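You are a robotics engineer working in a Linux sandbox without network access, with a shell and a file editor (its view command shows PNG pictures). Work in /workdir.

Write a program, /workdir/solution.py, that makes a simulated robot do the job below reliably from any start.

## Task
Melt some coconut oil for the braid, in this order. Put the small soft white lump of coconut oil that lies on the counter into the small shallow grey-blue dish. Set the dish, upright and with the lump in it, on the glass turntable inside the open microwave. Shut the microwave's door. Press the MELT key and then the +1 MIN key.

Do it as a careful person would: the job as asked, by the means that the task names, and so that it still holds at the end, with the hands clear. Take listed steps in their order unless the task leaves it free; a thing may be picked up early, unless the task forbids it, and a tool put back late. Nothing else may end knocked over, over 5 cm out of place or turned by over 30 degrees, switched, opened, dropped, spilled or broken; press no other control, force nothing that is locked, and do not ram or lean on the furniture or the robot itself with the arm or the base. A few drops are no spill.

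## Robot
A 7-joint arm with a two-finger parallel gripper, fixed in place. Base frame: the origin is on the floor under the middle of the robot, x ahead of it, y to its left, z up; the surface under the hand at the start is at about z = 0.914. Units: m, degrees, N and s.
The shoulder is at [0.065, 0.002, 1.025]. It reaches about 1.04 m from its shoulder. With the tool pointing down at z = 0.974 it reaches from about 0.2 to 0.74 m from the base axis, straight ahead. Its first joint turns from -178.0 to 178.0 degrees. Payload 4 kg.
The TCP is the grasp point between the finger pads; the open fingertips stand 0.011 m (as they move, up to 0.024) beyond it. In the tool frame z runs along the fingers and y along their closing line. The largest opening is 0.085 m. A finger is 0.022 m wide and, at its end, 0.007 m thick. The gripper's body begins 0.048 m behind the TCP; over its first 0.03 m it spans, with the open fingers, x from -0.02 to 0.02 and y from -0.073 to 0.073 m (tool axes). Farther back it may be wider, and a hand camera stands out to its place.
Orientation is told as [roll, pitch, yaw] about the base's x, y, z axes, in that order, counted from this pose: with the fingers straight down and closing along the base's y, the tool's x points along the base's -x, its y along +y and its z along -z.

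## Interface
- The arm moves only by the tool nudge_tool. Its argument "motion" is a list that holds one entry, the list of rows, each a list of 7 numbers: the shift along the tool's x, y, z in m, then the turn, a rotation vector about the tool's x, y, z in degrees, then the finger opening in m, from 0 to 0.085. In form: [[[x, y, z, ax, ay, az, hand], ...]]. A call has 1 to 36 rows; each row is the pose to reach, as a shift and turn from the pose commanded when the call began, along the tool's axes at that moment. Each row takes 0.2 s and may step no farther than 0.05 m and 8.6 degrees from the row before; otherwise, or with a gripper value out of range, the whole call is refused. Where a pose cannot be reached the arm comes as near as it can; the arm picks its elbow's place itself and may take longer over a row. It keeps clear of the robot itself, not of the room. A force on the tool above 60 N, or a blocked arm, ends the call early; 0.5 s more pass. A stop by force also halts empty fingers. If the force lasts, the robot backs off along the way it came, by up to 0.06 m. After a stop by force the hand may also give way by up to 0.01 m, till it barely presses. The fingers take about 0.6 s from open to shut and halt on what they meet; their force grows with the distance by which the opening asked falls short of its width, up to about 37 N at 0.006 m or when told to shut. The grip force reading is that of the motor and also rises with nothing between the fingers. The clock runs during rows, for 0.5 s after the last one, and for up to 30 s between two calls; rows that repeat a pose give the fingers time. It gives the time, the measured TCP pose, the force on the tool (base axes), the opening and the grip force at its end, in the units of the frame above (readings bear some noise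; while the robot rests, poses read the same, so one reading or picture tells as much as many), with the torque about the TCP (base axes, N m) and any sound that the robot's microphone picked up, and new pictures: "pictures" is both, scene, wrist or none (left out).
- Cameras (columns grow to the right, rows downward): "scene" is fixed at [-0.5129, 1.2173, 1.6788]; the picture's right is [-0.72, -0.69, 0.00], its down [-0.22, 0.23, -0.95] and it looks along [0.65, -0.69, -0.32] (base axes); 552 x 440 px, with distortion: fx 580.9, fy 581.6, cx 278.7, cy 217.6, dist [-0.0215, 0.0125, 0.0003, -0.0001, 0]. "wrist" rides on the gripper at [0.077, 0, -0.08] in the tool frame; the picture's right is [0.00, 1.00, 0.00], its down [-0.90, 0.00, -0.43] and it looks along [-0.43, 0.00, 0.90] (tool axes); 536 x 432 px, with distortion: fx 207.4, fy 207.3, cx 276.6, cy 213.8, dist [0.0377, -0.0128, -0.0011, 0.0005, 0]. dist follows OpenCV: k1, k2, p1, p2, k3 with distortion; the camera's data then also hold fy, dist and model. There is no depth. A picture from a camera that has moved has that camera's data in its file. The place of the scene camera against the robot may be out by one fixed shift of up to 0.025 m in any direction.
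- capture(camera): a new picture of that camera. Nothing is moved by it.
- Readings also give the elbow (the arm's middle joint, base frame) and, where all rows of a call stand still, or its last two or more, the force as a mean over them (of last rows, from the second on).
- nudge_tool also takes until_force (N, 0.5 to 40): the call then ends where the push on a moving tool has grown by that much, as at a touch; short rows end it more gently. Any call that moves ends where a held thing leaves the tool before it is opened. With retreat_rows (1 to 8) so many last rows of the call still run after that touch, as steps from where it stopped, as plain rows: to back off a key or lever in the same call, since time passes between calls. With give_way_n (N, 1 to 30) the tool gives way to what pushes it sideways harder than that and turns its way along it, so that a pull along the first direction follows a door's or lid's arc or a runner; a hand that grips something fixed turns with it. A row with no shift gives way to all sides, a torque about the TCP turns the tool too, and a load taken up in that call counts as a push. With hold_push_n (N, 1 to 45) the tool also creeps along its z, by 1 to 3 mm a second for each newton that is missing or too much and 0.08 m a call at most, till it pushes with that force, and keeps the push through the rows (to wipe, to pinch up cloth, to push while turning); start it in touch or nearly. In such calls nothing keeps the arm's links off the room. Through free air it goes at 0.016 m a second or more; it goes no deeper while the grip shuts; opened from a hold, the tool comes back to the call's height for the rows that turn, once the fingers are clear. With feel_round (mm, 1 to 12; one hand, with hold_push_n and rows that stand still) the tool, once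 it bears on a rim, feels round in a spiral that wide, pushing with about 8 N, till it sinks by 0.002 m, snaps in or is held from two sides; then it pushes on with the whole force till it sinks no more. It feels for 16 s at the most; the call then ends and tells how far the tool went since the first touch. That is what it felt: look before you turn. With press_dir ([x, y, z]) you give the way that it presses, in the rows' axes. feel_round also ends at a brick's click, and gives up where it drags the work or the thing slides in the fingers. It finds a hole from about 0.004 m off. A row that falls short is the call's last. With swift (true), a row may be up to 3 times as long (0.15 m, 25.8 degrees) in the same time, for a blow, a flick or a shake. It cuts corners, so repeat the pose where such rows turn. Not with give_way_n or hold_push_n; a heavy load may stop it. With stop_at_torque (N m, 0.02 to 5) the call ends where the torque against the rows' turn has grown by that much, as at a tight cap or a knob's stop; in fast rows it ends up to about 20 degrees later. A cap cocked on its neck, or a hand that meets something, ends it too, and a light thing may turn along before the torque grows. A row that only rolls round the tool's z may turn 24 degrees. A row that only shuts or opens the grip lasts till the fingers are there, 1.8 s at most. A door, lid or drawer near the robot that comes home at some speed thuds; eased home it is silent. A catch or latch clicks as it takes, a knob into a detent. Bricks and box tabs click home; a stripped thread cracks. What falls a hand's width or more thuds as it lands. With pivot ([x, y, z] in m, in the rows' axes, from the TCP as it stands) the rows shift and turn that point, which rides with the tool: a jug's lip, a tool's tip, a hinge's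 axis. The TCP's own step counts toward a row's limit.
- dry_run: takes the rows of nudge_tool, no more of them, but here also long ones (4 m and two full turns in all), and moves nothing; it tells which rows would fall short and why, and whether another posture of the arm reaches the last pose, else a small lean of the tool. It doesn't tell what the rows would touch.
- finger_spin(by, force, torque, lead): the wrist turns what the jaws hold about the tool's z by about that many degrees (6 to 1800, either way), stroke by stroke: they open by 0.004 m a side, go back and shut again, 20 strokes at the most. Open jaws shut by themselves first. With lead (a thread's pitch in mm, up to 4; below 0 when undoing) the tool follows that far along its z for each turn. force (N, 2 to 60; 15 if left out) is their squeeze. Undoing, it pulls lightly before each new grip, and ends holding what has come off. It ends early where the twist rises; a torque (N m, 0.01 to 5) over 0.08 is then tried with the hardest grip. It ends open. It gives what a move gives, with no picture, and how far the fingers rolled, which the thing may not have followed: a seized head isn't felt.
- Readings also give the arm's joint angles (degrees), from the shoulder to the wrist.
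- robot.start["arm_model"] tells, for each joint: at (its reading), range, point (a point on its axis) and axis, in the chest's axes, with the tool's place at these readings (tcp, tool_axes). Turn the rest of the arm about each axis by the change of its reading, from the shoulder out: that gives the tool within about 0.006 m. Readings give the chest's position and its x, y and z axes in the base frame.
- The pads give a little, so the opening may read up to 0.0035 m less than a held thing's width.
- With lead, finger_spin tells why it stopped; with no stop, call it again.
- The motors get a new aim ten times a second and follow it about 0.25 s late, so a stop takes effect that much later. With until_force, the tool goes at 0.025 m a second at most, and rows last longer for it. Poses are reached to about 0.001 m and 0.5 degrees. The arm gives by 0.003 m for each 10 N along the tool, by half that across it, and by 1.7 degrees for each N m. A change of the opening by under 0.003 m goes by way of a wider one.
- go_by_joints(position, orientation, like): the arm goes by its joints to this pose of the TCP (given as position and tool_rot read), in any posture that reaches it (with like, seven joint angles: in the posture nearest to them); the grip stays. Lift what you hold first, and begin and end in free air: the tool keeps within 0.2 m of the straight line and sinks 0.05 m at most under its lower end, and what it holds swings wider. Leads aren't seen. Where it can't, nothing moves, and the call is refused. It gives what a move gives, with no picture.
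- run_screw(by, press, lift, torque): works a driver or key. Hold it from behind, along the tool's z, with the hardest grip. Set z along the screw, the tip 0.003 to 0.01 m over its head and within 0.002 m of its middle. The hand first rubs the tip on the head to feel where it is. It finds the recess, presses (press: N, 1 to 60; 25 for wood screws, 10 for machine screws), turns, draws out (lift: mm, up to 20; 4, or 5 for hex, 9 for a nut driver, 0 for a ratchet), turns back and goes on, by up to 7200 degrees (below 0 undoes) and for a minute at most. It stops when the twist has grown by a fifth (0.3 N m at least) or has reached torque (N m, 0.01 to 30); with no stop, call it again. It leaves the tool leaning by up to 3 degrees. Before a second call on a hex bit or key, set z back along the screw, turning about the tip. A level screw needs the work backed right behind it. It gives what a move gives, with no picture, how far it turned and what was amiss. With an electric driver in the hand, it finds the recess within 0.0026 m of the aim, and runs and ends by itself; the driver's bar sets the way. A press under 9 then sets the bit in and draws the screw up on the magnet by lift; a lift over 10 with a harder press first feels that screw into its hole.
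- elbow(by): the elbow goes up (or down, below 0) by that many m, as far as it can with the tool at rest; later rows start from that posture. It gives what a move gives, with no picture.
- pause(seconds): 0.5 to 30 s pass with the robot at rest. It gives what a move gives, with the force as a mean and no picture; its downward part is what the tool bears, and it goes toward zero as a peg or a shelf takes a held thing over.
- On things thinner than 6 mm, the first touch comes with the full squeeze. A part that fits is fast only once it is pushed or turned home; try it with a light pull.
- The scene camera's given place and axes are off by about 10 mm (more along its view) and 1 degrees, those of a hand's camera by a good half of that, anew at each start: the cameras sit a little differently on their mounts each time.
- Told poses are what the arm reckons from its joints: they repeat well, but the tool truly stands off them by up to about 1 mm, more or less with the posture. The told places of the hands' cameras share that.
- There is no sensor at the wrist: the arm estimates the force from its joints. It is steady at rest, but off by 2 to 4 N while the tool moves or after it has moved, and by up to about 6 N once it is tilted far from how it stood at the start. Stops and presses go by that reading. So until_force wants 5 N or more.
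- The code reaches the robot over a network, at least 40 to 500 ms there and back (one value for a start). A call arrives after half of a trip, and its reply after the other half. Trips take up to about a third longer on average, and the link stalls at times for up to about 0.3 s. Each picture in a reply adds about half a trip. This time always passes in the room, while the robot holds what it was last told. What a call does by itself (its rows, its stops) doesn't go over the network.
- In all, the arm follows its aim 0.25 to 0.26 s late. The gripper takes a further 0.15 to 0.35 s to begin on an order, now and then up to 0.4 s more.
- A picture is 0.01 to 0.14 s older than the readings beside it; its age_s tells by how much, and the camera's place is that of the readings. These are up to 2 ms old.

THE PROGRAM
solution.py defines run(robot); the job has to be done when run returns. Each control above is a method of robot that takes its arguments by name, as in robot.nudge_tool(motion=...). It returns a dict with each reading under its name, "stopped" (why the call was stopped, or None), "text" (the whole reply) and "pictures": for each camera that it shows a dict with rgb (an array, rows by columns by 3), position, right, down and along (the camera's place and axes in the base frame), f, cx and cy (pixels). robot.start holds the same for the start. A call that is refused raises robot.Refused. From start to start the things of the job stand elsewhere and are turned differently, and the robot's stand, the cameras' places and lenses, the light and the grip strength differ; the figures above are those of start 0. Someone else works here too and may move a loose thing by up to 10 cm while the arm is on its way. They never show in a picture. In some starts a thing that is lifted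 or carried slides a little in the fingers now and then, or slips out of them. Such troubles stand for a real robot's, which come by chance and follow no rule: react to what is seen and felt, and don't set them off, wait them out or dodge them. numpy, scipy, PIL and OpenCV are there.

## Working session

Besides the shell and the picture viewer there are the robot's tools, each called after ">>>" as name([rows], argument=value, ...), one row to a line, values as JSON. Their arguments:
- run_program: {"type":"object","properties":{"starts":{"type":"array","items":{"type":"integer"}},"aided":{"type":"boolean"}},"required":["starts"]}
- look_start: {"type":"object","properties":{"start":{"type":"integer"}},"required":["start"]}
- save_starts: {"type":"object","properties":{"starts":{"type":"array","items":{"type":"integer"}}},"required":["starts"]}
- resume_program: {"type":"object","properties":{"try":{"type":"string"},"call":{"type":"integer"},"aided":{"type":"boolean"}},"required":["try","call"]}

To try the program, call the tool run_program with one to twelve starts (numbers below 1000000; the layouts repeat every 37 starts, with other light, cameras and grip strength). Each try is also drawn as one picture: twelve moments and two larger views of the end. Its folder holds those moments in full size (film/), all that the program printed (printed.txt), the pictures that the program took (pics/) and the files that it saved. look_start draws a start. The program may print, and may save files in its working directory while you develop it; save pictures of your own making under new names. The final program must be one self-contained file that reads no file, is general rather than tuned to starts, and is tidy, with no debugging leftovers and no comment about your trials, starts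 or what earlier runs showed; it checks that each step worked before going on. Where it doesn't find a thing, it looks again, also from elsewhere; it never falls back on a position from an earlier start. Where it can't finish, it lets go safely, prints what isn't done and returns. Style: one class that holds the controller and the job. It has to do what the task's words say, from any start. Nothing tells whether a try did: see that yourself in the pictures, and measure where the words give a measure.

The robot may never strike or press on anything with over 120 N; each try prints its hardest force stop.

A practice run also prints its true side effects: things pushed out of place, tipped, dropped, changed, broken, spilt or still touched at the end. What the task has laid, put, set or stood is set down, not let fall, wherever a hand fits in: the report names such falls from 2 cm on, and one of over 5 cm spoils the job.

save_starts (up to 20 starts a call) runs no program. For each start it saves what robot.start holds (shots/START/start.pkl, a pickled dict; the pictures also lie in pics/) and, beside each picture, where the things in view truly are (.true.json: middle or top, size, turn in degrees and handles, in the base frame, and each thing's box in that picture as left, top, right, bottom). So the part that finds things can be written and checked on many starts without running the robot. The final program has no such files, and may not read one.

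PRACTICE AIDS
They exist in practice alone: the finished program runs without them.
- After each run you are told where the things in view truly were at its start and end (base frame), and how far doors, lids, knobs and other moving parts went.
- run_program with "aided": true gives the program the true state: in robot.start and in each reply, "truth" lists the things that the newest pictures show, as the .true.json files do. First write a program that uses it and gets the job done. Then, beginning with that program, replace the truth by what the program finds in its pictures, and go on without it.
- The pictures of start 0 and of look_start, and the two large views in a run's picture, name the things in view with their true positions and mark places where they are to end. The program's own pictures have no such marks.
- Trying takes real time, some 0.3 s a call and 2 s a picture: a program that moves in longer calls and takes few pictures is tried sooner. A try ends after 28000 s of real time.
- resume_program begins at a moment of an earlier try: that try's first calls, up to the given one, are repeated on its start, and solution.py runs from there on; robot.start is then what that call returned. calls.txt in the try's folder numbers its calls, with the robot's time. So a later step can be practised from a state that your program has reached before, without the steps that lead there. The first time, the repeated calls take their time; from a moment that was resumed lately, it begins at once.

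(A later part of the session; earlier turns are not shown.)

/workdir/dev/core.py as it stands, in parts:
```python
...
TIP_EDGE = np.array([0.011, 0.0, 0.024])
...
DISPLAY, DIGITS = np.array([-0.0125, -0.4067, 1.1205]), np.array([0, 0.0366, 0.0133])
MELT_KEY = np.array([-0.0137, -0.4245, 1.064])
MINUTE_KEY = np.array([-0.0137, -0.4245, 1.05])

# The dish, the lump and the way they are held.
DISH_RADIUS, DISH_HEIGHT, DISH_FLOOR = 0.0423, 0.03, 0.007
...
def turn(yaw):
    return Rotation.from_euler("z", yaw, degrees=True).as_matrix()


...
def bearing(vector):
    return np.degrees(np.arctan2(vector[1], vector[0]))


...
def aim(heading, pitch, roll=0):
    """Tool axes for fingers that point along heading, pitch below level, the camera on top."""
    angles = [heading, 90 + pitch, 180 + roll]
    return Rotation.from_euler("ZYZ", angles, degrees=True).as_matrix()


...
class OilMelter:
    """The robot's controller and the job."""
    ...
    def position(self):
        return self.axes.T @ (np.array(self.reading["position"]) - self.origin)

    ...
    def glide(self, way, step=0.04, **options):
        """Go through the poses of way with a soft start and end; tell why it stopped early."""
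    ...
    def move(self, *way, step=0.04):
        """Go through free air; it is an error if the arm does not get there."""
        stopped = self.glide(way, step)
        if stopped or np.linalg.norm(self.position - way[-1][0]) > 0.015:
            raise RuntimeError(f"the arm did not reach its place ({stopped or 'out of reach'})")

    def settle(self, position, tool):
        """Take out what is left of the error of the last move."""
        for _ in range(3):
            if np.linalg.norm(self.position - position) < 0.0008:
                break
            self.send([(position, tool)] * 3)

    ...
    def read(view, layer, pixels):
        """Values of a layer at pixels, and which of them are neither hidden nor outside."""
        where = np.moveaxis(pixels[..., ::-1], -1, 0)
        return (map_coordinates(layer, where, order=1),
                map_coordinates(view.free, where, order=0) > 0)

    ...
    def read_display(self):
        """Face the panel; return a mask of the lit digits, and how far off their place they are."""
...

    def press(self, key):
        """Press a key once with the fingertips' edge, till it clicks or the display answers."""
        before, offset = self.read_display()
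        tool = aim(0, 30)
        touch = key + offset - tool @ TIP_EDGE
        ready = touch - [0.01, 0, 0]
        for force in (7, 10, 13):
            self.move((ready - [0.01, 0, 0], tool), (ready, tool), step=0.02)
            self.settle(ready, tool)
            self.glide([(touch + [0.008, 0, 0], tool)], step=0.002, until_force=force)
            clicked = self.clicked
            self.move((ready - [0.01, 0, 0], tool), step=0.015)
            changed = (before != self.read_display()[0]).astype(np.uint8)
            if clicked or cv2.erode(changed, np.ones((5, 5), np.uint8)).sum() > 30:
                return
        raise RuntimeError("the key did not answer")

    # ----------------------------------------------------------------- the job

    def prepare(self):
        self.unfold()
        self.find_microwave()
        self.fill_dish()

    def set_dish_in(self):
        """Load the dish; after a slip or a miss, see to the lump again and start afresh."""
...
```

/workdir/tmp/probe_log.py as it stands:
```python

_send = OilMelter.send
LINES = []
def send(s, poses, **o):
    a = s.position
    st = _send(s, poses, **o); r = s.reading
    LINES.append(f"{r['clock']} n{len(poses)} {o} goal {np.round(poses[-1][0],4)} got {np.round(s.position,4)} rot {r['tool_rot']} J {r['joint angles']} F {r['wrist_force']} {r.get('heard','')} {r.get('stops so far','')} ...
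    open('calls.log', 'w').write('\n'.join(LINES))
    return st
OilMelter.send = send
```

>>> resume_program(try="025_start436", call=68)

```text
start 436: the program crashed; ended at 421 s after 106 calls; force stops 1, the hardest at 71 N; side effects: mw add30 was pressed out of turn; picture: runs/030_start436/film.png
truly, at the start (base frame, m): coconut oil lump middle [0.5, -0.05, 0.922]; melting dish middle [0.54, -0.236, 0.929], turned 2.0 degrees; plate glass top [0.648, -0.775, 0.96], turned -180.0 degrees; microwave door middle [0.795, -0.436, 1.055], turned to 80.0 degrees (shut 0.0, open 100.0); melt key middle [0.403, -0.598, 1.064], slid to -0.0 (shut 0.0, open 0.002); one minute key middle [0.403, -0.598, 1.05], slid to -0.0 (shut 0.0, open 0.002); mug middle [0.73, -0.073, 0.961], turned -30.0 degrees; oil dish middle [0.73, 0.102, 0.937], turned 180.0 degrees
truly, at the end (base frame, m): melting dish middle [0.646, -0.737, 0.975], turned -10.0 degrees; microwave door middle [0.65, -0.611, 1.055], turned to -0.0 degrees (shut 0.0, open 100.0); melt key middle [0.403, -0.598, 1.064], slid to -0.0 (shut 0.0, open 0.002); one minute key middle [0.402, -0.598, 1.05], slid to -0.0 (shut 0.0, open 0.002); thirty second key middle [0.424, -0.598, 1.05], slid to -0.0 (shut 0.0, open 0.002); three key middle [0.402, -0.598, 1.03], slid to -0.0 (shut 0.0, open 0.002); soften key middle [0.424, -0.598, 1.064], slid to -0.0 (shut 0.0, open 0.002); veg key middle [0.403, -0.598, 1.078], slid to -0.0 (shut 0.0, open 0.002); two key middle [0.423, -0.598, 1.03], slid to -0.0 (shut 0.0, open 0.002); plate key middle [0.424, -0.598, 1.078], slid to -0.0 (shut 0.0, open 0.002); six key middle [0.402, -0.598, 1.016], slid to -0.0 (shut 0.0, open 0.002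); pizza key middle [0.403, -0.598, 1.092], slid to -0.0 (shut 0.0, open 0.002); ten second key middle [0.445, -0.598, 1.05], slid to -0.0 (shut 0.0, open 0.002); five key middle [0.423, -0.598, 1.016], slid to -0.0 (shut 0.0, open 0.002); reheat key middle [0.445, -0.598, 1.064], slid to -0.0 (shut 0.0, open 0.002); potato key middle [0.424, -0.598, 1.092], slid to -0.0 (shut 0.0, open 0.002)
truly, parts that move: microwave door turns from 0 (shut) to 100 (open) degrees: 80 at the start, -0 to 80 on the way, -0 at the end; melt key slides from 0 (shut) to 2 (open) mm: -0 at the start, -0 to -0 on the way, -0 at the end; one minute key slides from 0 (shut) to 2 (open) mm: -0 at the start, -0 to 1.1 on the way, -0 at the end; three key slides from 0 (shut) to 2 (open) mm: -0 at the start, -0 to -0 on the way, -0 at the end; thirty second key slides from 0 (shut) to 2 (open) mm: -0 at the start, -0 to 1.5 on the way, -0 at the end; soften key slides from 0 (shut) to 2 (open) mm: -0 at the start, -0 to -0 on the way, -0 at the end; veg key slides from 0 (shut) to 2 (open) mm: -0 at the start, -0 to -0 on the way, -0 at the end; two key slides from 0 (shut) to 2 (open) mm: -0 at the start, -0 to -0 on the way, -0 at the end
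A 2+0 1+0 1+0 1+0 1+0 1+0 1+0 1+0 1+0 1+0 1+0 1+0 1+0 1+0 1+0 1+0 1+0 1+0 1+0 1+0
[-8.40868221e-03 -1.55372566e-03  1.00000000e-04] 3, 65.5]
elbow: [0.183, -0.1542, 1.3969]
joints allow a turn about the tool's z of: [240.0, -110.0]
a touch in row 9; it went on from row 11
chest position: [-0.0001, -0.0001, 1.0247]
chest axes: [[1.0, 0.0, 0.0], [0.0, 1.0, 0.0], [0.0, 0.0, 1.0]]
heard: click
Traceback (most recent call last):
  File "solution.py", line 1064, in run
    c.glide([(ready, tool)], step=0.02)
    ~~~~~~~^^^^^^^^^^^^^^^^^^^^^^^^^^^^
  File "solution.py", line 188, in glide
    return self.send(poses + [way[-1]] * 2, **options)
           ~~~~~~~~~^^^^^^^^^^^^^^^^^^^^^^^^^^^^^^^^^^
  File "solution.py", line 1044, in send
    st = _send(s, poses, **o); r = s.reading
  File "solution.py", line 164, in send
    self.reading = self.robot.nudge_tool(
                   ~~~~~~~~~~~~~~~~~~~~~^
Refused: row 2 steps farther than a row can; nothing moved
```

```bash
cd /workdir && cp dev/core.py solution.py; tail -44 runs/030_start436/calls.log | sed "s/'until_force'/uf/; s/'retreat_rows'/rr/" | cut -c1-290
```

```text
313.4 n13 {uf: 7} goal [0.5786 0.3982 1.0529] got [0.5729 0.3981 1.0532] rot [-0.2, 59.7, 90.1] J [-52.2, 29.7, -15.2, 97.1, -91.1, -46.8, 67.8] F [-2.1, 3.7, 0.2] click  [] [240.0, -100.0] stopped in row 10: the force on the tool changed by as much 
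315.5 n6 {} goal [0.5506 0.3982 1.0529] got [0.5511 0.3984 1.0517] rot [0.1, 60.2, 90.4] J [-50.2, 28.4, -15.2, 100.3, -90.1, -48.5, 64.6] F [-3.4, 1.4, 0.4]   [] [240.0, -110.0] 
317.4 n5 {} goal [0.5633 0.4005 1.0521] got [0.5637 0.4004 1.0523] rot [0.1, 60.2, 90.4] J [-50.8, 29.4, -14.8, 98.4, -90.3, -47.7, 66.0] F [-2.2, 2.1, 0.5]   [] [240.0, -100.0] 
320.2 n13 {uf: 7} goal [0.5813 0.4005 1.0521] got [0.5729 0.4013 1.0522] rot [-0.2, 59.7, 90.2] J [-51.5, 29.9, -14.6, 96.8, -91.4, -46.7, 67.9] F [-2.9, 3.4, 1.3] click  [] [240.0, -100.0] stopped in row 9: the force on the tool changed by as much a
322.3 n6 {} goal [0.5533 0.4005 1.0521] got [0.5543 0.3998 1.0526] rot [0.2, 60.2, 90.5] J [-49.9, 28.6, -14.6, 99.7, -90.4, -48.2, 65.2] F [-1.9, 1.1, 0.7]   [] [240.0, -110.0] 
324.2 n5 {} goal [0.5468 0.3994 1.0522] got [0.5466 0.3996 1.0522] rot [-0.2, 59.8, 90.1] J [-49.6, 27.9, -14.8, 100.4, -91.2, -48.4, 65.1] F [-3.8, 1.7, 0.1]   [] [240.0, -110.0] 
326.9 n5 {} goal [0.5609 0.3979 1.0525] got [0.5608 0.3977 1.0523] rot [0.2, 60.2, 90.5] J [-50.4, 28.8, -14.1, 99.2, -90.3, -47.3, 65.6] F [-2.9, 2.5, 1.1]   [] [240.0, -110.0] 
330.8 n13 {uf: 7, rr: 3} goal [0.5609 0.3979 1.0525] got [0.5534 0.3979 1.0523] rot [-0.2, 59.8, 90.2] J [-49.8, 28.1, -14.0, 99.9, -91.0, -47.3, 65.5] F [-3.3, 0.8, 1.4] click  ['a touch in row 9; it went on from row 11'] [240.0, -110.0] 
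332.7 n5 {} goal [0.5627 0.4004 1.0518] got [0.5629 0.4005 1.0513] rot [0.2, 60.2, 90.5] J [-49.9, 29.2, -13.5, 98.6, -90.6, -47.1, 65.8] F [-3.3, 3.3, 0.2]   [] [240.0, -110.0] 
336.4 n13 {uf: 7, rr: 3} goal [0.5627 0.4004 1.0518] got [0.5533 0.4005 1.053 ] rot [-0.3, 59.8, 90.2] J [-49.2, 28.2, -13.5, 99.5, -91.6, -47.3, 65.9] F [-2.8, 2.0, 0.2] click  ['a touch in row 9; it went on from row 11'] [240.0, -110.0] 
338.4 n5 {} goal [0.5607 0.3998 1.0528] got [0.5608 0.4    1.0517] rot [0.3, 60.2, 90.6] J [-49.4, 29.0, -13.0, 98.9, -90.8, -47.0, 65.8] F [-2.1, 3.1, 0.8]   [] [240.0, -110.0] 
340.0 n3 {} goal [0.5607 0.3998 1.0528] got [0.5609 0.4    1.0529] rot [-0.1, 59.7, 90.2] J [-49.7, 28.7, -13.2, 98.5, -91.8, -46.7, 66.8] F [-2.1, 1.9, 0.0]   [] [240.0, -100.0] 
343.8 n13 {uf: 7, rr: 3} goal [0.5607 0.3998 1.0528] got [0.5535 0.3997 1.0527] rot [0.3, 60.2, 90.6] J [-48.6, 28.3, -12.7, 99.8, -91.0, -47.3, 65.2] F [-3.2, 0.8, 0.4] click  ['a touch in row 9; it went on from row 11'] [240.0, -110.0] 
345.8 n5 {} goal [0.5637 0.3984 1.0522] got [0.5639 0.3981 1.0528] rot [0.2, 60.2, 90.5] J [-49.4, 28.9, -12.3, 98.7, -91.0, -46.4, 66.1] F [-3.2, 2.4, 1.0]   [] [240.0, -110.0] 
349.3 n13 {uf: 7, rr: 3} goal [0.5637 0.3984 1.0522] got [0.5533 0.3991 1.0521] rot [-0.1, 59.7, 90.3] J [-48.5, 28.1, -12.3, 99.8, -91.7, -46.7, 65.8] F [-3.4, 0.7, 0.9] click  ['a touch in row 8; it went on from row 11'] [240.0, -110.0] 
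351.2 n5 {} goal [0.5634 0.3992 1.0524] got [0.5635 0.3991 1.0517] rot [-0.1, 59.7, 90.3] J [-49.1, 28.9, -12.0, 98.4, -91.9, -45.9, 66.8] F [-2.2, 3.5, 1.3]   [] [240.0, -110.0] 
354.9 n13 {uf: 7, rr: 3} goal [0.5634 0.3992 1.0524] got [0.5534 0.3987 1.0532] rot [0.1, 60.3, 90.0] J [-47.7, 28.2, -11.6, 99.8, -91.5, -47.2, 65.1] F [-3.0, 0.9, 1.3] click  ['a touch in row 8; it went on from row 11'] [230.0, -100.0] 
356.8 n5 {} goal [0.5599 0.3999 1.053 ] got [0.5605 0.4005 1.0522] rot [0.1, 60.3, 90.6] J [-48.2, 28.7, -11.3, 99.0, -91.1, -46.2, 65.6] F [-1.9, 1.8, 0.4]   [] [230.0, -100.0] 
358.3 n3 {} goal [0.5599 0.3999 1.053 ] got [0.5593 0.4    1.0535] rot [-0.3, 59.8, 90.2] J [-48.5, 28.4, -11.6, 98.9, -92.0, -45.9, 66.5] F [-2.4, 0.7, 1.0]   [] [230.0, -100.0] 
362.1 n13 {uf: 7, rr: 3} goal [0.5599 0.3999 1.053 ] got [0.5524 0.3993 1.0536] rot [-0.3, 59.8, 89.8] J [-47.5, 28.0, -11.2, 99.6, -92.4, -46.7, 65.8] F [-2.2, 2.0, -0.2] click  ['a touch in row 9; it went on from row 11'] [190.0, -80.0] 
364.0 n5 {} goal [0.5631 0.4006 1.0525] got [0.5662 0.4013 1.051 ] rot [0.2, 60.2, 90.7] J [-48.2, 29.2, -10.6, 98.3, -91.2, -45.4, 66.1] F [-2.9, 2.6, 0.6]   [] [190.0, -80.0] 
365.6 n3 {} goal [0.5631 0.4006 1.0525] got [0.5625 0.4004 1.0533] rot [0.1, 60.2, 90.7] J [-48.0, 28.7, -10.7, 98.7, -91.5, -45.7, 66.2] F [-3.0, 1.6, -0.5]   [] [190.0, -80.0] 
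367.1 n3 {} goal [0.5631 0.4006 1.0525] got [0.5626 0.4009 1.0523] rot [-0.2, 59.7, 89.9] J [-48.0, 28.9, -10.8, 98.1, -92.7, -45.9, 66.9] F [-2.3, 3.3, 0.3]   [] [190.0, -80.0] 
370.5 n13 {uf: 7, rr: 3} goal [0.5631 0.4006 1.0525] got [0.5489 0.3996 1.0525] rot [0.1, 60.3, 90.2] J [-46.5, 27.9, -10.4, 100.4, -91.7, -46.9, 64.6] F [-3.4, 0.6, 0.2] click  ['a touch in row 7; it went on from row 11'] [0.0, 0.0] 
372.2 n5 {} goal [0.5608 0.4002 1.0516] got [0.5738 0.4137 1.0539] rot [0.3, 57.5, 90.2] J [-48.3, 30.5, -11.0, 92.6, -99.1, -45.7, 74.8] F [-4.6, 8.6, 1.8] click, click, click 1, the hardest at 71 N [] [300.0, -100.0] stopped in row 4: the force on the tool passed its limit at 
373.7 n3 {} goal [0.5608 0.4002 1.0516] got [0.562  0.3986 1.0504] rot [-0.4, 59.7, 90.0] J [-47.2, 28.5, -9.2, 98.9, -92.3, -44.7, 66.2] F [-3.5, 0.0, -0.1]  1, the hardest at 71 N [] [240.0, -110.0] 
375.3 n3 {} goal [0.5608 0.4002 1.0516] got [0.5606 0.4006 1.0521] rot [0.0, 60.2, 90.3] J [-46.7, 28.6, -9.1, 98.9, -91.9, -45.3, 65.7] F [-4.8, 0.7, -0.3]  1, the hardest at 71 N [] [240.0, -110.0] 
379.1 n13 {uf: 7, rr: 3} goal [0.5608 0.4002 1.0516] got [0.554  0.4003 1.0521] rot [0.0, 60.2, 90.3] J [-45.9, 28.0, -8.8, 99.9, -91.8, -45.5, 65.0] F [-3.5, 0.2, 1.1] click 1, the hardest at 71 N ['a touch in row 9; it went on from row 11'] [240.0, -110.0] 
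381.0 n5 {} goal [0.5631 0.3981 1.0529] got [0.5626 0.3981 1.0519] rot [0.6, 59.5, 90.9] J [-46.9, 28.5, -8.8, 98.5, -93.3, -44.7, 67.6] F [-3.7, 1.7, 0.7]  1, the hardest at 71 N [] [240.0, -100.0] 
382.6 n3 {} goal [0.5631 0.3981 1.0529] got [0.5633 0.3978 1.0531] rot [0.0, 60.2, 90.3] J [-46.7, 28.4, -8.4, 98.9, -92.0, -44.6, 66.0] F [-4.0, 2.5, -0.2]  1, the hardest at 71 N [] [240.0, -110.0] 
386.2 n13 {uf: 7, rr: 3} goal [0.5631 0.3981 1.0529] got [0.5536 0.3981 1.0534] rot [0.0, 60.2, 90.3] J [-45.7, 27.7, -8.3, 100.2, -92.0, -45.2, 65.1] F [-3.4, 2.0, 0.6] click 1, the hardest at 71 N ['a touch in row 8; it went on from row 11'] [240.0, -110.0] 
388.2 n5 {} goal [0.5605 0.399  1.0518] got [0.5609 0.399  1.0517] rot [-0.3, 59.7, 90.0] J [-46.4, 28.3, -8.2, 98.9, -92.9, -44.4, 66.4] F [-4.0, 3.4, 0.5]  1, the hardest at 71 N [] [240.0, -110.0] 
392.2 n13 {uf: 7, rr: 3} goal [0.5605 0.399  1.0518] got [0.5541 0.3988 1.0516] rot [0.0, 60.2, 90.3] J [-45.3, 27.9, -7.8, 100.1, -92.0, -45.0, 64.9] F [-3.3, 1.0, 0.2] click 1, the hardest at 71 N ['a touch in row 10; it went on from row 11'] [240.0, -110.0] 
394.1 n5 {} goal [0.5626 0.3984 1.052 ] got [0.5628 0.3984 1.0516] rot [0.0, 60.2, 90.3] J [-45.9, 28.5, -7.5, 99.0, -92.1, -44.3, 65.7] F [-2.7, 2.7, 1.5]  1, the hardest at 71 N [] [240.0, -110.0] 
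397.9 n13 {uf: 7, rr: 3} goal [0.5626 0.3984 1.052 ] got [0.5538 0.3987 1.0522] rot [-0.3, 59.7, 90.0] J [-45.3, 27.7, -7.5, 99.8, -93.1, -44.5, 65.9] F [-3.1, 0.4, 0.3] click 1, the hardest at 71 N ['a touch in row 9; it went on from row 11'] [240.0, -100.0] 
399.9 n5 {} goal [0.5598 0.3987 1.052 ] got [0.5598 0.3989 1.0524] rot [0.9, 60.0, 91.1] J [-45.4, 28.3, -7.2, 99.0, -92.9, -44.5, 66.6] F [-3.5, 3.3, 1.2]  1, the hardest at 71 N [] [240.0, -100.0] 
403.9 n13 {uf: 7, rr: 3} goal [0.5598 0.3987 1.052 ] got [0.5536 0.3984 1.0515] rot [-0.1, 60.2, 90.3] J [-44.7, 27.7, -6.8, 100.4, -92.1, -44.5, 64.7] F [-1.8, -0.2, 0.2] click 1, the hardest at 71 N ['a touch in row 10; it went on from row 11'] [230.0, -100.0] 
405.8 n5 {} goal [0.5602 0.3998 1.052 ] got [0.5607 0.3997 1.0522] rot [-0.4, 59.8, 90.0] J [-45.4, 28.2, -6.9, 98.9, -93.3, -43.8, 66.4] F [-1.9, 2.7, 0.7]  1, the hardest at 71 N [] [230.0, -100.0] 
409.9 n13 {uf: 7, rr: 3} goal [0.5602 0.3998 1.052 ] got [0.5531 0.4    1.0524] rot [-0.1, 60.1, 90.0] J [-44.1, 27.9, -6.5, 99.8, -93.1, -44.9, 65.3] F [-2.2, 1.0, 0.1] click 1, the hardest at 71 N ['a touch in row 10; it went on from row 11'] [190.0, -70.0] 
411.9 n5 {} goal [0.5627 0.3999 1.0521] got [0.5652 0.3993 1.0504] rot [0.0, 60.1, 90.4] J [-45.2, 28.6, -6.0, 98.8, -92.4, -43.3, 65.9] F [-2.9, 2.5, 2.2]  1, the hardest at 71 N [] [190.0, -70.0] 
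413.4 n3 {} goal [0.5627 0.3999 1.0521] got [0.5621 0.4001 1.0531] rot [-0.1, 60.1, 90.4] J [-44.9, 28.3, -6.2, 98.9, -92.9, -43.6, 66.2] F [-2.7, 1.8, 2.2]  1, the hardest at 71 N [] [230.0, -70.0] 
415.0 n3 {} goal [0.5627 0.3999 1.0521] got [0.563  0.4004 1.0514] rot [0.4, 59.7, 90.5] J [-45.0, 28.6, -6.3, 98.2, -94.0, -43.9, 67.4] F [-2.9, 2.3, 2.5]  1, the hardest at 71 N [] [230.0, -70.0] 
416.5 n3 {} goal [0.5627 0.3999 1.0521] got [0.5626 0.3995 1.0523] rot [0.4, 59.7, 90.5] J [-45.0, 28.4, -6.3, 98.3, -94.1, -43.8, 67.5] F [-2.7, 2.6, 1.7]  1, the hardest at 71 N [] [190.0, -70.0] 
420.0 n13 {uf: 7, rr: 3} goal [0.5627 0.3999 1.0521] got [0.549  0.4009 1.0535] rot [-0.4, 60.4, 89.9] J [-43.3, 27.5, -5.8, 100.6, -92.5, -44.7, 64.3] F [-3.2, 1.0, 1.1] click, click 1, the hardest at 71 N ['a touch in row 7; it went on from row 11'] [0.0, 0.0] 
```

```bash
cd /workdir && cat > tmp/probe_key.py <<'EOF'

def run(robot):
    c = OilMelter.__new__(OilMelter)
    c.robot, c.reading, c.opening = robot, robot.start, 0.0
    c.origin, c.axes = np.zeros(3), np.eye(3)
    c.axes = turn(bearing(c.tool[:, 2]))
    ready0, tool = c.position, aim(0, 30)
    rng = np.random.default_rng(SEED)
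    X = np.array([1.0, 0, 0])
    shots = {s[0]: [] for s in STYLES}; outs = {s[0]: [] for s in STYLES}
    def plain(ready, step, force):
        st = c.glide([(ready + 0.018 * X, tool)], step=step, until_force=force)
        h = str(c.reading.get('heard')).count('click')
        c.glide([(ready - 0.01 * X, tool)], step=0.015)
        h2 = str(c.reading.get('heard')).count('click')
        return f"{h}" + (f"+{h2}" if h2 else '') + ('' if st else '!')
    try:
      for cycle in range(CYCLES):
        for name, step, force, retreat in STYLES:
            stop = ready0 + [0, 0.0424, -0.065]
            c.glide([(stop - 0.01 * X, tool), (stop, tool)], step=0.02); c.settle(stop, tool)
            plain(stop, 0.002, 7)
            out = []
            for n in range(4):
                ready = ready0 + rng.uniform(-1, 1, 3) * [0.002, 0.0015, 0.001]
                c.glide([(ready - 0.01 * X, tool), (ready, tool)], step=0.02)
                c.settle(ready, tool)
                if not retreat:
                    out.append(plain(ready, step, force))
                else:
                    depth = list(np.arange(step, 0.0201, step))
                    depth += [depth[-1] - r for r in retreat]
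                    c.send([(ready + d * X, tool) for d in depth], until_force=force, retreat_rows=len(retreat))
                    out.append(str(str(c.reading.get('heard')).count('click')) + ('' if 'a touch' in c.reading['text'] else '!'))
            outs[name].append(','.join(out))
            c.glide([(ready0 - 0.015 * X, tool)], step=0.02)
            shots[name].append(np.array(robot.capture(camera='wrist')['pictures']['wrist']['rgb'][50:130:, 220:340]))
    finally:
        for k, v in outs.items(): print(k, ' '.join(v))
        n = min(len(v) for v in shots.values())
        cv2.imwrite('keys.png', np.vstack([np.hstack(v[:n]) for v in shots.values()])[..., ::-1])
EOF
(cat dev/core.py; echo 'SEED=2; CYCLES=10; R=(0.008,0.016,0.02); STYLES=[("A",0.002,7,None),("B",0.002,7,R),("C",0.004,7,R),("E",0.004,7,None)]'; cat tmp/probe_log.py tmp/probe_key.py) > solution.py
```

```text
(no output)
```

>>> resume_program(try="025_start436", call=68)

```text
start 436: the program crashed; ended at 278 s after 45 calls; force stops 0; side effects: mw stop was pressed out of turn; microwave is still touched; mw add60 is still touched; picture: runs/031_start436/film.png
truly, at the start (base frame, m): coconut oil lump middle [0.5, -0.05, 0.922]; melting dish middle [0.54, -0.236, 0.929], turned 2.0 degrees; plate glass top [0.648, -0.775, 0.96], turned -180.0 degrees; microwave door middle [0.795, -0.436, 1.055], turned to 80.0 degrees (shut 0.0, open 100.0); melt key middle [0.403, -0.598, 1.064], slid to -0.0 (shut 0.0, open 0.002); one minute key middle [0.403, -0.598, 1.05], slid to -0.0 (shut 0.0, open 0.002); mug middle [0.73, -0.073, 0.961], turned -30.0 degrees; oil dish middle [0.73, 0.102, 0.937], turned 180.0 degrees
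truly, at the end (base frame, m): melting dish middle [0.646, -0.737, 0.975], turned -10.0 degrees; microwave door middle [0.65, -0.611, 1.055], turned to -0.0 degrees (shut 0.0, open 100.0); melt key middle [0.403, -0.598, 1.064], slid to -0.0 (shut 0.0, open 0.002); one minute key middle [0.402, -0.599, 1.05], slid to 0.0015 (shut 0.0, open 0.002); thirty second key middle [0.424, -0.598, 1.05], slid to -0.0 (shut 0.0, open 0.002); soften key middle [0.424, -0.598, 1.064], slid to -0.0 (shut 0.0, open 0.002); veg key middle [0.403, -0.598, 1.078], slid to -0.0 (shut 0.0, open 0.002); two key middle [0.424, -0.598, 1.03], slid to -0.0 (shut 0.0, open 0.002); plate key middle [0.424, -0.598, 1.078], slid to -0.0 (shut 0.0, open 0.002); ten second key middle [0.445, -0.598, 1.05], slid to -0.0 (shut 0.0, open 0.002); reheat key middle [0.445, -0.598, 1.064], slid to -0.0 (shut 0.0, open 0.002); five key middle [0.423, -0.598, 1.016], slid to -0.0 (shut 0.0, open 0.002); pizza key middle [0.403, -0.598, 1.092], slid to -0.0 (shut 0.0, open 0.002); potato key middle [0.424, -0.598, 1.092], slid to -0.0 (shut 0.0, open 0.002); one key middle [0.445, -0.598, 1.03], slid to -0.0 (shut 0.0, open 0.002); drink key middle [0.445, -0.598, 1.078], slid to -0.0 (shut 0.0, open 0.002)
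truly, parts that move: microwave door turns from 0 (shut) to 100 (open) degrees: 80 at the start, -0 to 80 on the way, -0 at the end; melt key slides from 0 (shut) to 2 (open) mm: -0 at the start, -0 to -0 on the way, -0 at the end; one minute key slides from 0 (shut) to 2 (open) mm: -0 at the start, -0 to 1.5 on the way, 1.5 at the end; three key slides from 0 (shut) to 2 (open) mm: -0 at the start, -0 to -0 on the way, -0 at the end; thirty second key slides from 0 (shut) to 2 (open) mm: -0 at the start, -0 to -0 on the way, -0 at the end; soften key slides from 0 (shut) to 2 (open) mm: -0 at the start, -0 to -0 on the way, -0 at the end; veg key slides from 0 (shut) to 2 (open) mm: -0 at the start, -0 to -0 on the way, -0 at the end; two key slides from 0 (shut) to 2 (open) mm: -0 at the start, -0 to -0 on the way, -0 at the end
A 1,1,1,2
B 1,1,1,1
C 
E 
Traceback (most recent call last):
  File "solution.py", line 1075, in run
    c.settle(ready, tool)
    ~~~~~~~~^^^^^^^^^^^^^
  File "solution.py", line 201, in settle
    self.send([(position, tool)] * 3)
    ~~~~~~~~~^^^^^^^^^^^^^^^^^^^^^^^^
  File "solution.py", line 1044, in send
    st = _send(s, poses, **o); r = s.reading
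  File "solution.py", line 164, in send
    self.reading = self.robot.nudge_tool(
                   ~~~~~~~~~~~~~~~~~~~~~^
Refused: row 1 steps farther than a row can; nothing moved

During handling of the above exception, another exception occurred:

Traceback (most recent call last):
  File "solution.py", line 1089, in run
    cv2.imwrite('keys.png', np.vstack([np.hstack(v[:n]) for v in shots.values()])[..., ::-1])
                                       ~~~~~~~~~^^^^^^^
ValueError: need at least one array to concatenate
```

```bash
cd /workdir && cp dev/core.py solution.py; tail -28 runs/031_start436/calls.log | sed "s/'until_force'/uf/; s/'retreat_rows'/rr/; s/J \[[^]]*\]//" | cut -c1-250
```

```text
209.1 n6 {} goal [0.5524 0.3996 1.0515] got [0.5531 0.3992 1.0522] rot [0.0, 60.1, 90.6]  F [-3.7, 1.5, 0.9]   [] [240.0, -110.0] 
211.0 n5 {} goal [0.5468 0.3994 1.0522] got [0.5468 0.3991 1.0521] rot [0.0, 60.1, 90.6]  F [-3.2, 0.6, 1.1]   [] [240.0, -110.0] 
214.4 n9 {} goal [0.5618 0.4418 0.9872] got [0.5615 0.4419 0.9866] rot [-0.4, 59.5, 89.8]  F [-2.1, 1.9, 0.4]   [] [230.0, -110.0] 
217.4 n14 {uf: 7} goal [0.5798 0.4418 0.9872] got [0.5731 0.4425 0.9878] rot [0.0, 60.0, 90.1]  F [-2.1, 5.6, 0.8] click  [] [240.0, -110.0] stopped in row 10: the force on the tool changed by as much 
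219.5 n6 {} goal [0.5518 0.4418 0.9872] got [0.5527 0.4413 0.9867] rot [-0.1, 60.0, 90.1]  F [-2.9, 0.1, 0.6]   [] [230.0, -120.0] 
222.2 n9 {} goal [0.5615 0.3999 1.052 ] got [0.5618 0.3998 1.0522] rot [0.8, 60.0, 91.3]  F [-2.2, 3.9, 1.5]   [] [240.0, -110.0] 
226.2 n13 {uf: 7, rr: 3} goal [0.5615 0.3999 1.052 ] got [0.553  0.4007 1.0527] rot [-0.2, 60.2, 90.0]  F [-2.6, -0.1, 0.7] click  ['a touch in row 9; it went on from row 11'] [240.0, -110.0] 
228.2 n5 {} goal [0.5623 0.4008 1.0526] got [0.563  0.4004 1.0517] rot [-0.1, 60.1, 90.0]  F [-2.8, 1.6, 0.1]   [] [240.0, -100.0] 
229.7 n3 {} goal [0.5623 0.4008 1.0526] got [0.562  0.4005 1.053 ] rot [-0.5, 59.7, 90.2]  F [-2.5, 0.7, 0.9]   [] [240.0, -100.0] 
233.4 n13 {uf: 7, rr: 3} goal [0.5623 0.4008 1.0526] got [0.5531 0.4012 1.0527] rot [0.8, 59.9, 90.9]  F [-2.8, -0.3, 0.9] click  ['a touch in row 8; it went on from row 11'] [240.0, -110.0] 
235.3 n5 {} goal [0.5614 0.3985 1.0519] got [0.5614 0.3984 1.0512] rot [-0.1, 60.1, 90.1]  F [-3.3, 3.3, 1.0]   [] [240.0, -110.0] 
239.1 n13 {uf: 7, rr: 3} goal [0.5614 0.3985 1.0519] got [0.5537 0.3981 1.0519] rot [-0.1, 60.1, 90.7]  F [-2.5, -0.8, 0.9] click  ['a touch in row 9; it went on from row 11'] [240.0, -110.0] 
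241.0 n5 {} goal [0.5619 0.4006 1.0528] got [0.5614 0.4008 1.0531] rot [-0.2, 60.1, 90.1]  F [-2.4, 2.9, 1.3]   [] [240.0, -100.0] 
244.7 n13 {uf: 7, rr: 3} goal [0.5619 0.4006 1.0528] got [0.554  0.4013 1.0531] rot [-0.2, 60.1, 90.1]  F [-3.1, 0.4, 0.7] click  ['a touch in row 8; it went on from row 11'] [240.0, -100.0] 
246.6 n5 {} goal [0.5468 0.3994 1.0522] got [0.5467 0.3986 1.0513] rot [0.8, 59.9, 90.9]  F [-2.5, -0.4, 0.8]   [] [240.0, -110.0] 
250.0 n9 {} goal [0.5618 0.4418 0.9872] got [0.5611 0.4424 0.9871] rot [-0.1, 59.9, 90.1]  F [-2.2, 3.1, 0.1]   [] [230.0, -110.0] 
251.5 n3 {} goal [0.5618 0.4418 0.9872] got [0.562  0.442  0.9873] rot [-0.1, 59.9, 90.1]  F [-1.8, 3.0, -0.3]   [] [230.0, -110.0] 
254.4 n13 {uf: 7} goal [0.5798 0.4418 0.9872] got [0.573  0.4424 0.9872] rot [-0.2, 59.9, 90.6]  F [-1.9, 5.3, -0.2] click  [] [230.0, -110.0] stopped in row 10: the force on the tool changed by as much 
256.6 n6 {} goal [0.5518 0.4418 0.9872] got [0.5525 0.4416 0.9871] rot [-0.2, 60.0, 90.0]  F [-2.4, 0.5, 0.2]   [] [230.0, -120.0] 
259.3 n9 {} goal [0.5611 0.4007 1.0521] got [0.561  0.4011 1.0522] rot [-0.2, 60.0, 90.0]  F [-3.4, 2.8, 0.7]   [] [240.0, -100.0] 
262.2 n8 {uf: 7, rr: 3} goal [0.5611 0.4007 1.0521] got [0.5613 0.4004 1.0534] rot [-0.2, 60.0, 89.9]  F [-3.6, 0.4, 0.8] click, click, click  ['a touch in row 6; it went on from row 7'] [230.0, -100.0] 
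264.2 n5 {} goal [0.5626 0.3982 1.0514] got [0.5629 0.3987 1.0503] rot [0.7, 60.2, 91.1]  F [-2.3, 2.8, 0.9]   [] [230.0, -100.0] 
265.7 n3 {} goal [0.5626 0.3982 1.0514] got [0.5626 0.3976 1.0518] rot [0.3, 59.7, 90.8]  F [-2.0, 2.3, 0.4]   [] [230.0, -100.0] 
268.8 n8 {uf: 7, rr: 3} goal [0.5626 0.3982 1.0514] got [0.5528 0.3985 1.052 ] rot [-0.3, 60.4, 89.8]  F [-3.4, -0.3, 0.3] click, click  ['a touch in row 5; it went on from row 6'] [200.0, -90.0] 
270.7 n5 {} goal [0.5606 0.4006 1.0526] got [0.562  0.4015 1.0518] rot [-0.6, 59.9, 90.0]  F [-3.1, 2.5, 0.5]   [] [200.0, -90.0] 
272.2 n3 {} goal [0.5606 0.4006 1.0526] got [0.5607 0.4003 1.0533] rot [0.3, 59.7, 90.8]  F [-2.3, 1.6, 0.3]   [] [200.0, -90.0] 
275.3 n8 {uf: 7, rr: 3} goal [0.5606 0.4006 1.0526] got [0.5506 0.4001 1.0519] rot [0.7, 60.2, 90.6]  F [-2.8, 0.9, 1.3] click, click  ['a touch in row 5; it went on from row 6'] [0.0, 0.0] 
277.2 n5 {} goal [0.5632 0.3998 1.052 ] got [0.5737 0.406  1.0526] rot [-1.3, 58.3, 89.6]  F [-15.7, 34.3, 3.3] click  [] [0.0, 0.0] 
```

```bash
cd /workdir && cat > tmp/probe_key.py <<'EOF'

def run(robot):
    c = OilMelter.__new__(OilMelter)
    c.robot, c.reading, c.opening = robot, robot.start, 0.0
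    c.origin, c.axes = np.zeros(3), np.eye(3)
    c.axes = turn(bearing(c.tool[:, 2]))
    ready0, tool = c.position, aim(0, 30)
    rng = np.random.default_rng(SEED)
    X = np.array([1.0, 0, 0])
    shots = {s[0]: [] for s in STYLES}; outs = {s[0]: [] for s in STYLES}
    clicks = lambda: str(c.reading.get('heard')).count('click')
    rest = [0]
    def plain(ready, step, force):
        st = c.glide([(ready + 0.018 * X, tool)], step=step, until_force=force)
        h = clicks(); rest[0] = c.position[0]
        c.glide([(ready - 0.005 * X, tool)], step=0.015)
        return f"{h}" + (f"+{clicks()}" if clicks() else '') + ('' if st else '!')
    try:
      for cycle in range(CYCLES):
        for name, a, b in STYLES:
            stop = ready0 + [0, 0.0424, -0.065]
            c.glide([(stop - 0.01 * X, tool), (stop, tool)], step=0.02)
            plain(stop, 0.002, 7); contact = rest[0]
            out = []
            for n in range(7):
                ready = ready0 + rng.uniform(-1, 1, 3) * [0.002, 0.0015, 0.001]
                c.glide([(ready - 0.01 * X, tool), (ready, tool)], step=0.02)
                if a == 'tap':
                    c.send([(np.array([contact + d / 1000, *ready[1:]]), tool) for d in b]); out.append(str(clicks()))
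                else:
                    out.append(plain(ready, a, b))
            outs[name].append(''.join(out))
            c.glide([(ready0 - 0.015 * X, tool)], step=0.02)
            shots[name].append(np.array(robot.capture(camera='wrist')['pictures']['wrist']['rgb'][50:130:, 220:340]))
    finally:
        for k, v in outs.items(): print(k, ' '.join(v))
        n = min(len(v) for v in shots.values())
        cv2.imwrite('keys.png', np.vstack([np.hstack(v[:n]) for v in shots.values()])[..., ::-1])
EOF
(cat dev/core.py; echo 'SEED=2; CYCLES=4; STYLES=[("A",0.002,7),("S",0.001,7),("W",0.001,5),("H",0.002,12),("T","tap",(-7,-5,-3,-1,1,3,3,-5,-12,-12)),("F","tap",(-4,-4,3,3,-8,-12,-12))]'; cat tmp/probe_log.py tmp/probe_key.py) > solution.py
```

```text
(no output)
```

>>> resume_program(try="025_start436", call=68)

```text
start 436: the program ran to its end; ended at 1570 s after 568 calls; force stops 0; side effects: mw stop was pressed out of turn; picture: runs/032_start436/film.png
truly, at the start (base frame, m): coconut oil lump middle [0.5, -0.05, 0.922]; melting dish middle [0.54, -0.236, 0.929], turned 2.0 degrees; plate glass top [0.648, -0.775, 0.96], turned -180.0 degrees; microwave door middle [0.795, -0.436, 1.055], turned to 80.0 degrees (shut 0.0, open 100.0); melt key middle [0.403, -0.598, 1.064], slid to -0.0 (shut 0.0, open 0.002); one minute key middle [0.403, -0.598, 1.05], slid to -0.0 (shut 0.0, open 0.002); mug middle [0.73, -0.073, 0.961], turned -30.0 degrees; oil dish middle [0.73, 0.102, 0.937], turned 180.0 degrees
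truly, at the end (base frame, m): melting dish middle [0.646, -0.737, 0.975], turned -10.0 degrees; microwave door middle [0.65, -0.611, 1.055], turned to -0.0 degrees (shut 0.0, open 100.0); melt key middle [0.403, -0.598, 1.064], slid to -0.0 (shut 0.0, open 0.002); one minute key middle [0.402, -0.598, 1.05], slid to -0.0 (shut 0.0, open 0.002); three key middle [0.402, -0.598, 1.03], slid to -0.0 (shut 0.0, open 0.002); thirty second key middle [0.424, -0.598, 1.05], slid to -0.0 (shut 0.0, open 0.002); soften key middle [0.424, -0.598, 1.064], slid to -0.0 (shut 0.0, open 0.002); veg key middle [0.403, -0.598, 1.078], slid to -0.0 (shut 0.0, open 0.002); two key middle [0.424, -0.598, 1.03], slid to -0.0 (shut 0.0, open 0.002); plate key middle [0.424, -0.598, 1.078], slid to -0.0 (shut 0.0, open 0.002); six key middle [0.402, -0.598, 1.016], slid to -0.0 (shut 0.0, open 0.002); pizza key middle [0.403, -0.598, 1.092], slid to -0.0 (shut 0.0, open 0.002); five key middle [0.423, -0.598, 1.016], slid to -0.0 (shut 0.0, open 0.002); ten second key middle [0.445, -0.598, 1.05], slid to -0.0 (shut 0.0, open 0.002); reheat key middle [0.445, -0.598, 1.064], slid to -0.0 (shut 0.0, open 0.002); potato key middle [0.424, -0.598, 1.092], slid to -0.0 (shut 0.0, open 0.002)
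truly, parts that move: microwave door turns from 0 (shut) to 100 (open) degrees: 80 at the start, -0 to 80 on the way, -0 at the end; melt key slides from 0 (shut) to 2 (open) mm: -0 at the start, -0 to -0 on the way, -0 at the end; one minute key slides from 0 (shut) to 2 (open) mm: -0 at the start, -0 to 1.5 on the way, -0 at the end; three key slides from 0 (shut) to 2 (open) mm: -0 at the start, -0 to -0 on the way, -0 at the end; thirty second key slides from 0 (shut) to 2 (open) mm: -0 at the start, -0 to -0 on the way, -0 at the end; soften key slides from 0 (shut) to 2 (open) mm: -0 at the start, -0 to -0 on the way, -0 at the end; veg key slides from 0 (shut) to 2 (open) mm: -0 at the start, -0 to -0 on the way, -0 at the end; two key slides from 0 (shut) to 2 (open) mm: -0 at the start, -0 to -0 on the way, -0 at the end
A 1112211 1111111 1111121 1111121
S 1111311 1111111 1111111 1111111
W 1111111 1111111 1211111 2111111
H 1112222 2221112 2221!121 2222212
T 1111111 1111111 1111111 1111111
F 1111111 1111111 1111121 1211111
```

View /workdir/runs/032_start436/keys.png

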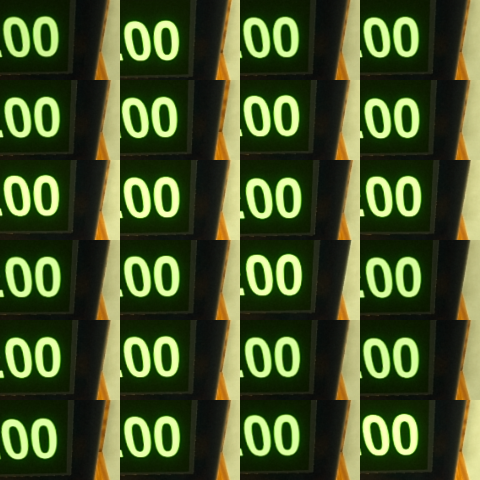

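```bash
cd /workdir && cp dev/core.py solution.py
```

```text
(no output)
```

```bash
cd /workdir && cat > tmp/keysheet.py <<'EOF'
import sys,glob,cv2,numpy as np
d,n=sys.argv[1],int(sys.argv[2])
fs=sorted(glob.glob(f'runs/{d}/pics/*_wrist.png'),key=lambda f:int(f.split('/')[-1].split('_')[0]))
ims=[cv2.imread(f)[40:140,140:340] for f in fs]
print(len(ims))
cv2.imwrite('tmp/a.png',np.vstack([np.hstack(ims[i::n]) for i in range(n)]))
EOF
python3 tmp/keysheet.py 032_start436 6
```

```text
24
```

View /workdir/tmp/a.png

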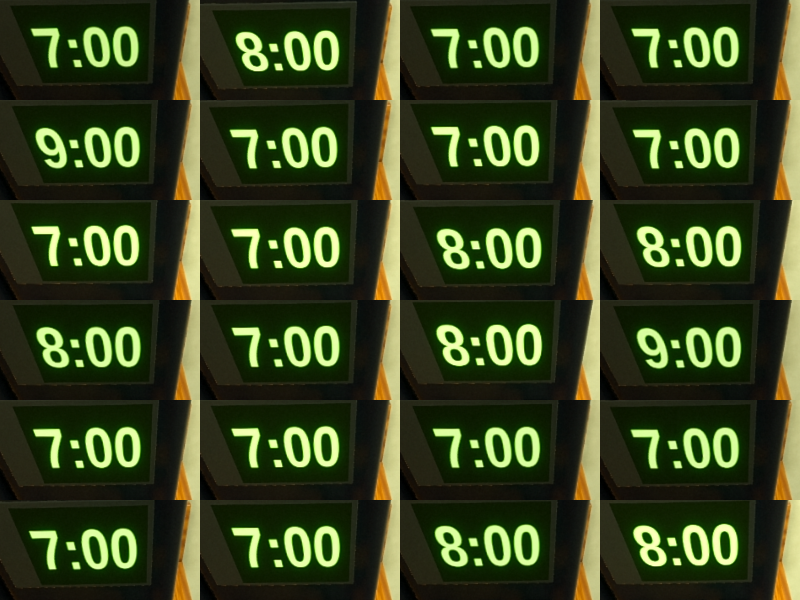

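```bash
cd /workdir && cat > tmp/probe_tap.py <<'EOF'

def run(robot):
    c = OilMelter.__new__(OilMelter)
    c.robot, c.reading, c.opening = robot, robot.start, 0.0
    c.origin, c.axes = np.zeros(3), np.eye(3)
    c.axes = turn(bearing(c.tool[:, 2]))
    ready0, tool = c.position, aim(0, 30)
    rng = np.random.default_rng(SEED)
    X = np.array([1.0, 0, 0])
    outs = {s[0]: [] for s in STYLES}
    clicks = lambda: str(c.reading.get('heard')).count('click')
    def feel(ready):
        c.glide([(ready - 0.01 * X, tool), (ready, tool)], step=0.02)
        st = c.glide([(ready + 0.02 * X, tool)], step=0.002, until_force=7)
        rest = c.position[0]
        c.glide([(ready - 0.005 * X, tool)], step=0.015)
        return rest
    felt, keys = [], []
    try:
      for cycle in range(CYCLES):
        felt.append(feel(ready0 + [0, 0.0178, 0.0705]))
        for name, step, depth, hold in STYLES:
            contact = feel(ready0 + [0, 0.0424, -0.065]); keys.append(contact)
            ten = np.array([contact, ready0[1] + 0.0424, ready0[2]])
            out = []
            for n in range(CALLS):
                c.glide([(ten - 0.01 * X, tool)], step=0.02) if n == 0 else None
                rows = []
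                for k in range(3):
                    at = ten + rng.uniform(-1, 1, 3) * [0.0003, 0.0015, 0.001]
                    ds = list(np.arange(depth, -5.5, -step)[::-1])
                    ds = [ds[0] - step] * 2 + ds + [depth] * hold + [depth - 8, -10]
                    rows += [(at + d / 1000 * X, tool) for d in ds]
                c.send(rows[:36]); out.append(str(clicks()))
            outs[name].append(''.join(out))
            c.glide([(ready0 - 0.015 * X, tool)], step=0.02)
            robot.capture(camera='wrist')
    finally:
        print('display', np.round((np.array(felt) - ready0[0]) * 1000, 1), 'keys', np.round((np.array(keys) - ready0[0]) * 1000, 1))
        for k, v in outs.items(): print(k, ' '.join(v))
EOF
(cat dev/core.py; echo 'SEED=3; CYCLES=2; CALLS=10; STYLES=[("T2",2,2,1),("T3",2,3,1),("T4",2,4,1),("T5.5",2,5.5,1),("G4",3,4,0)]'; cat tmp/probe_log.py tmp/probe_tap.py) > solution.py
```

```text
(no output)
```

>>> resume_program(try="025_start436", call=68)

```text
start 436: the program ran to its end; ended at 993 s after 166 calls; force stops 0; side effects: mw add10 was pressed out of turn; mw stop was pressed out of turn; picture: runs/033_start436/film.png
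truly, at the start (base frame, m): coconut oil lump middle [0.5, -0.05, 0.922]; melting dish middle [0.54, -0.236, 0.929], turned 2.0 degrees; plate glass top [0.648, -0.775, 0.96], turned -180.0 degrees; microwave door middle [0.795, -0.436, 1.055], turned to 80.0 degrees (shut 0.0, open 100.0); melt key middle [0.403, -0.598, 1.064], slid to -0.0 (shut 0.0, open 0.002); one minute key middle [0.403, -0.598, 1.05], slid to -0.0 (shut 0.0, open 0.002); mug middle [0.73, -0.073, 0.961], turned -30.0 degrees; oil dish middle [0.73, 0.102, 0.937], turned 180.0 degrees
truly, at the end (base frame, m): melting dish middle [0.646, -0.737, 0.975], turned -10.0 degrees; microwave door middle [0.65, -0.611, 1.055], turned to -0.0 degrees (shut 0.0, open 100.0); melt key middle [0.403, -0.598, 1.064], slid to -0.0 (shut 0.0, open 0.002); one minute key middle [0.402, -0.598, 1.05], slid to -0.0 (shut 0.0, open 0.002); three key middle [0.402, -0.598, 1.03], slid to -0.0 (shut 0.0, open 0.002); thirty second key middle [0.424, -0.598, 1.05], slid to -0.0 (shut 0.0, open 0.002); soften key middle [0.424, -0.598, 1.064], slid to -0.0 (shut 0.0, open 0.002); veg key middle [0.403, -0.598, 1.078], slid to -0.0 (shut 0.0, open 0.002); two key middle [0.424, -0.598, 1.03], slid to -0.0 (shut 0.0, open 0.002); plate key middle [0.424, -0.598, 1.078], slid to -0.0 (shut 0.0, open 0.002); six key middle [0.402, -0.598, 1.016], slid to -0.0 (shut 0.0, open 0.002); pizza key middle [0.403, -0.598, 1.092], slid to -0.0 (shut 0.0, open 0.002); five key middle [0.423, -0.598, 1.016], slid to -0.0 (shut 0.0, open 0.002); ten second key middle [0.445, -0.598, 1.05], slid to -0.0 (shut 0.0, open 0.002); reheat key middle [0.445, -0.598, 1.064], slid to -0.0 (shut 0.0, open 0.002); potato key middle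 [0.424, -0.598, 1.092], slid to -0.0 (shut 0.0, open 0.002)
truly, parts that move: microwave door turns from 0 (shut) to 100 (open) degrees: 80 at the start, -0 to 80 on the way, -0 at the end; melt key slides from 0 (shut) to 2 (open) mm: -0 at the start, -0 to -0 on the way, -0 at the end; one minute key slides from 0 (shut) to 2 (open) mm: -0 at the start, -0 to -0 on the way, -0 at the end; three key slides from 0 (shut) to 2 (open) mm: -0 at the start, -0 to -0 on the way, -0 at the end; thirty second key slides from 0 (shut) to 2 (open) mm: -0 at the start, -0 to -0 on the way, -0 at the end; soften key slides from 0 (shut) to 2 (open) mm: -0 at the start, -0 to -0 on the way, -0 at the end; veg key slides from 0 (shut) to 2 (open) mm: -0 at the start, -0 to -0 on the way, -0 at the end; two key slides from 0 (shut) to 2 (open) mm: -0 at the start, -0 to -0 on the way, -0 at the end
display [11.8 11.9] keys [11.2 10.9 11.1 11.2 11.  11.  11.3 11.1 11.3 11.1]
T2 3333333333 3332433333
T3 3333333333 3333333333
T4 3333333333 3333333333
T5.5 3333333333 3333333333
G4 3333333333 3333333333
```

```bash
cd /workdir && cp dev/core.py solution.py; python3 tmp/keysheet.py 033_start436 5
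```

```text
10
```

View /workdir/tmp/a.png

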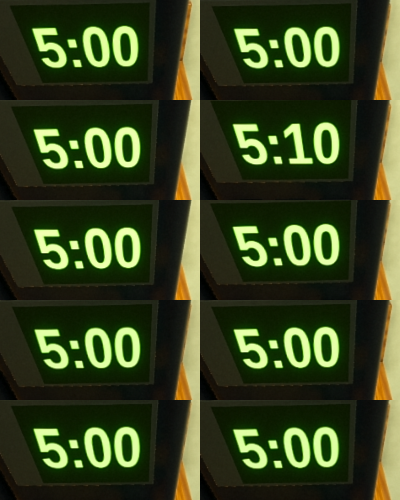

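```bash
cd /workdir && python3 - <<'EOF'
p='dev/core.py'; s=open(p).read()
a=s.index('    def press(self, key):'); b=s.index('    # ----------------------------------------------------------------- the job')
s=s[:a]+'''    def press(self, key):
        """Feel the panel's depth at the display, then tap the key till it clicks or shows.

        The tap goes in and out in one stroke, so that the finger cannot tremble on the key.
        """
        def over(point, *depths):
            return [(point + offset + [depth, 0, 0] - tool @ TIP_EDGE, tool) for depth in depths]

        before, offset = self.read_display()
        tool = aim(0, 30)
        for force in (7, 10, 13):
            self.move(*over(DISPLAY, -0.02, -0.01), step=0.02)
            self.glide(over(DISPLAY, 0.012), step=0.002, until_force=force)
            spot = np.array([(self.position + tool @ TIP_EDGE)[0], *key[1:]])
            self.move(*over(DISPLAY, -0.02), *over(spot, -0.02, TAP[0]), step=0.02)
            self.settle(*over(spot, TAP[0])[0])
            self.send(over(spot, *TAP[1:]))
            clicked = self.clicked
            changed = (before != self.read_display()[0]).astype(np.uint8)
            if clicked or cv2.erode(changed, np.ones((5, 5), np.uint8)).sum() > 30:
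                return
        raise RuntimeError("the key did not answer")

'''+s[b:]
s=s.replace('''MINUTE_KEY = np.array([-0.0137, -0.4245, 1.05])
''','''MINUTE_KEY = np.array([-0.0137, -0.4245, 1.05])
TAP = np.array([-8.5, -6.5, -4.5, -2.5, -0.5, 1.5, 3.5, 3.5, -4.5, -12, -20]) / 1000  # depths
''')
open(p,'w').write(s)
EOF
cat dev/core.py dev/wrap.py > solution.py; python3 -m py_compile solution.py; awk 'length>100' dev/core.py
```

```text
(no output)
```

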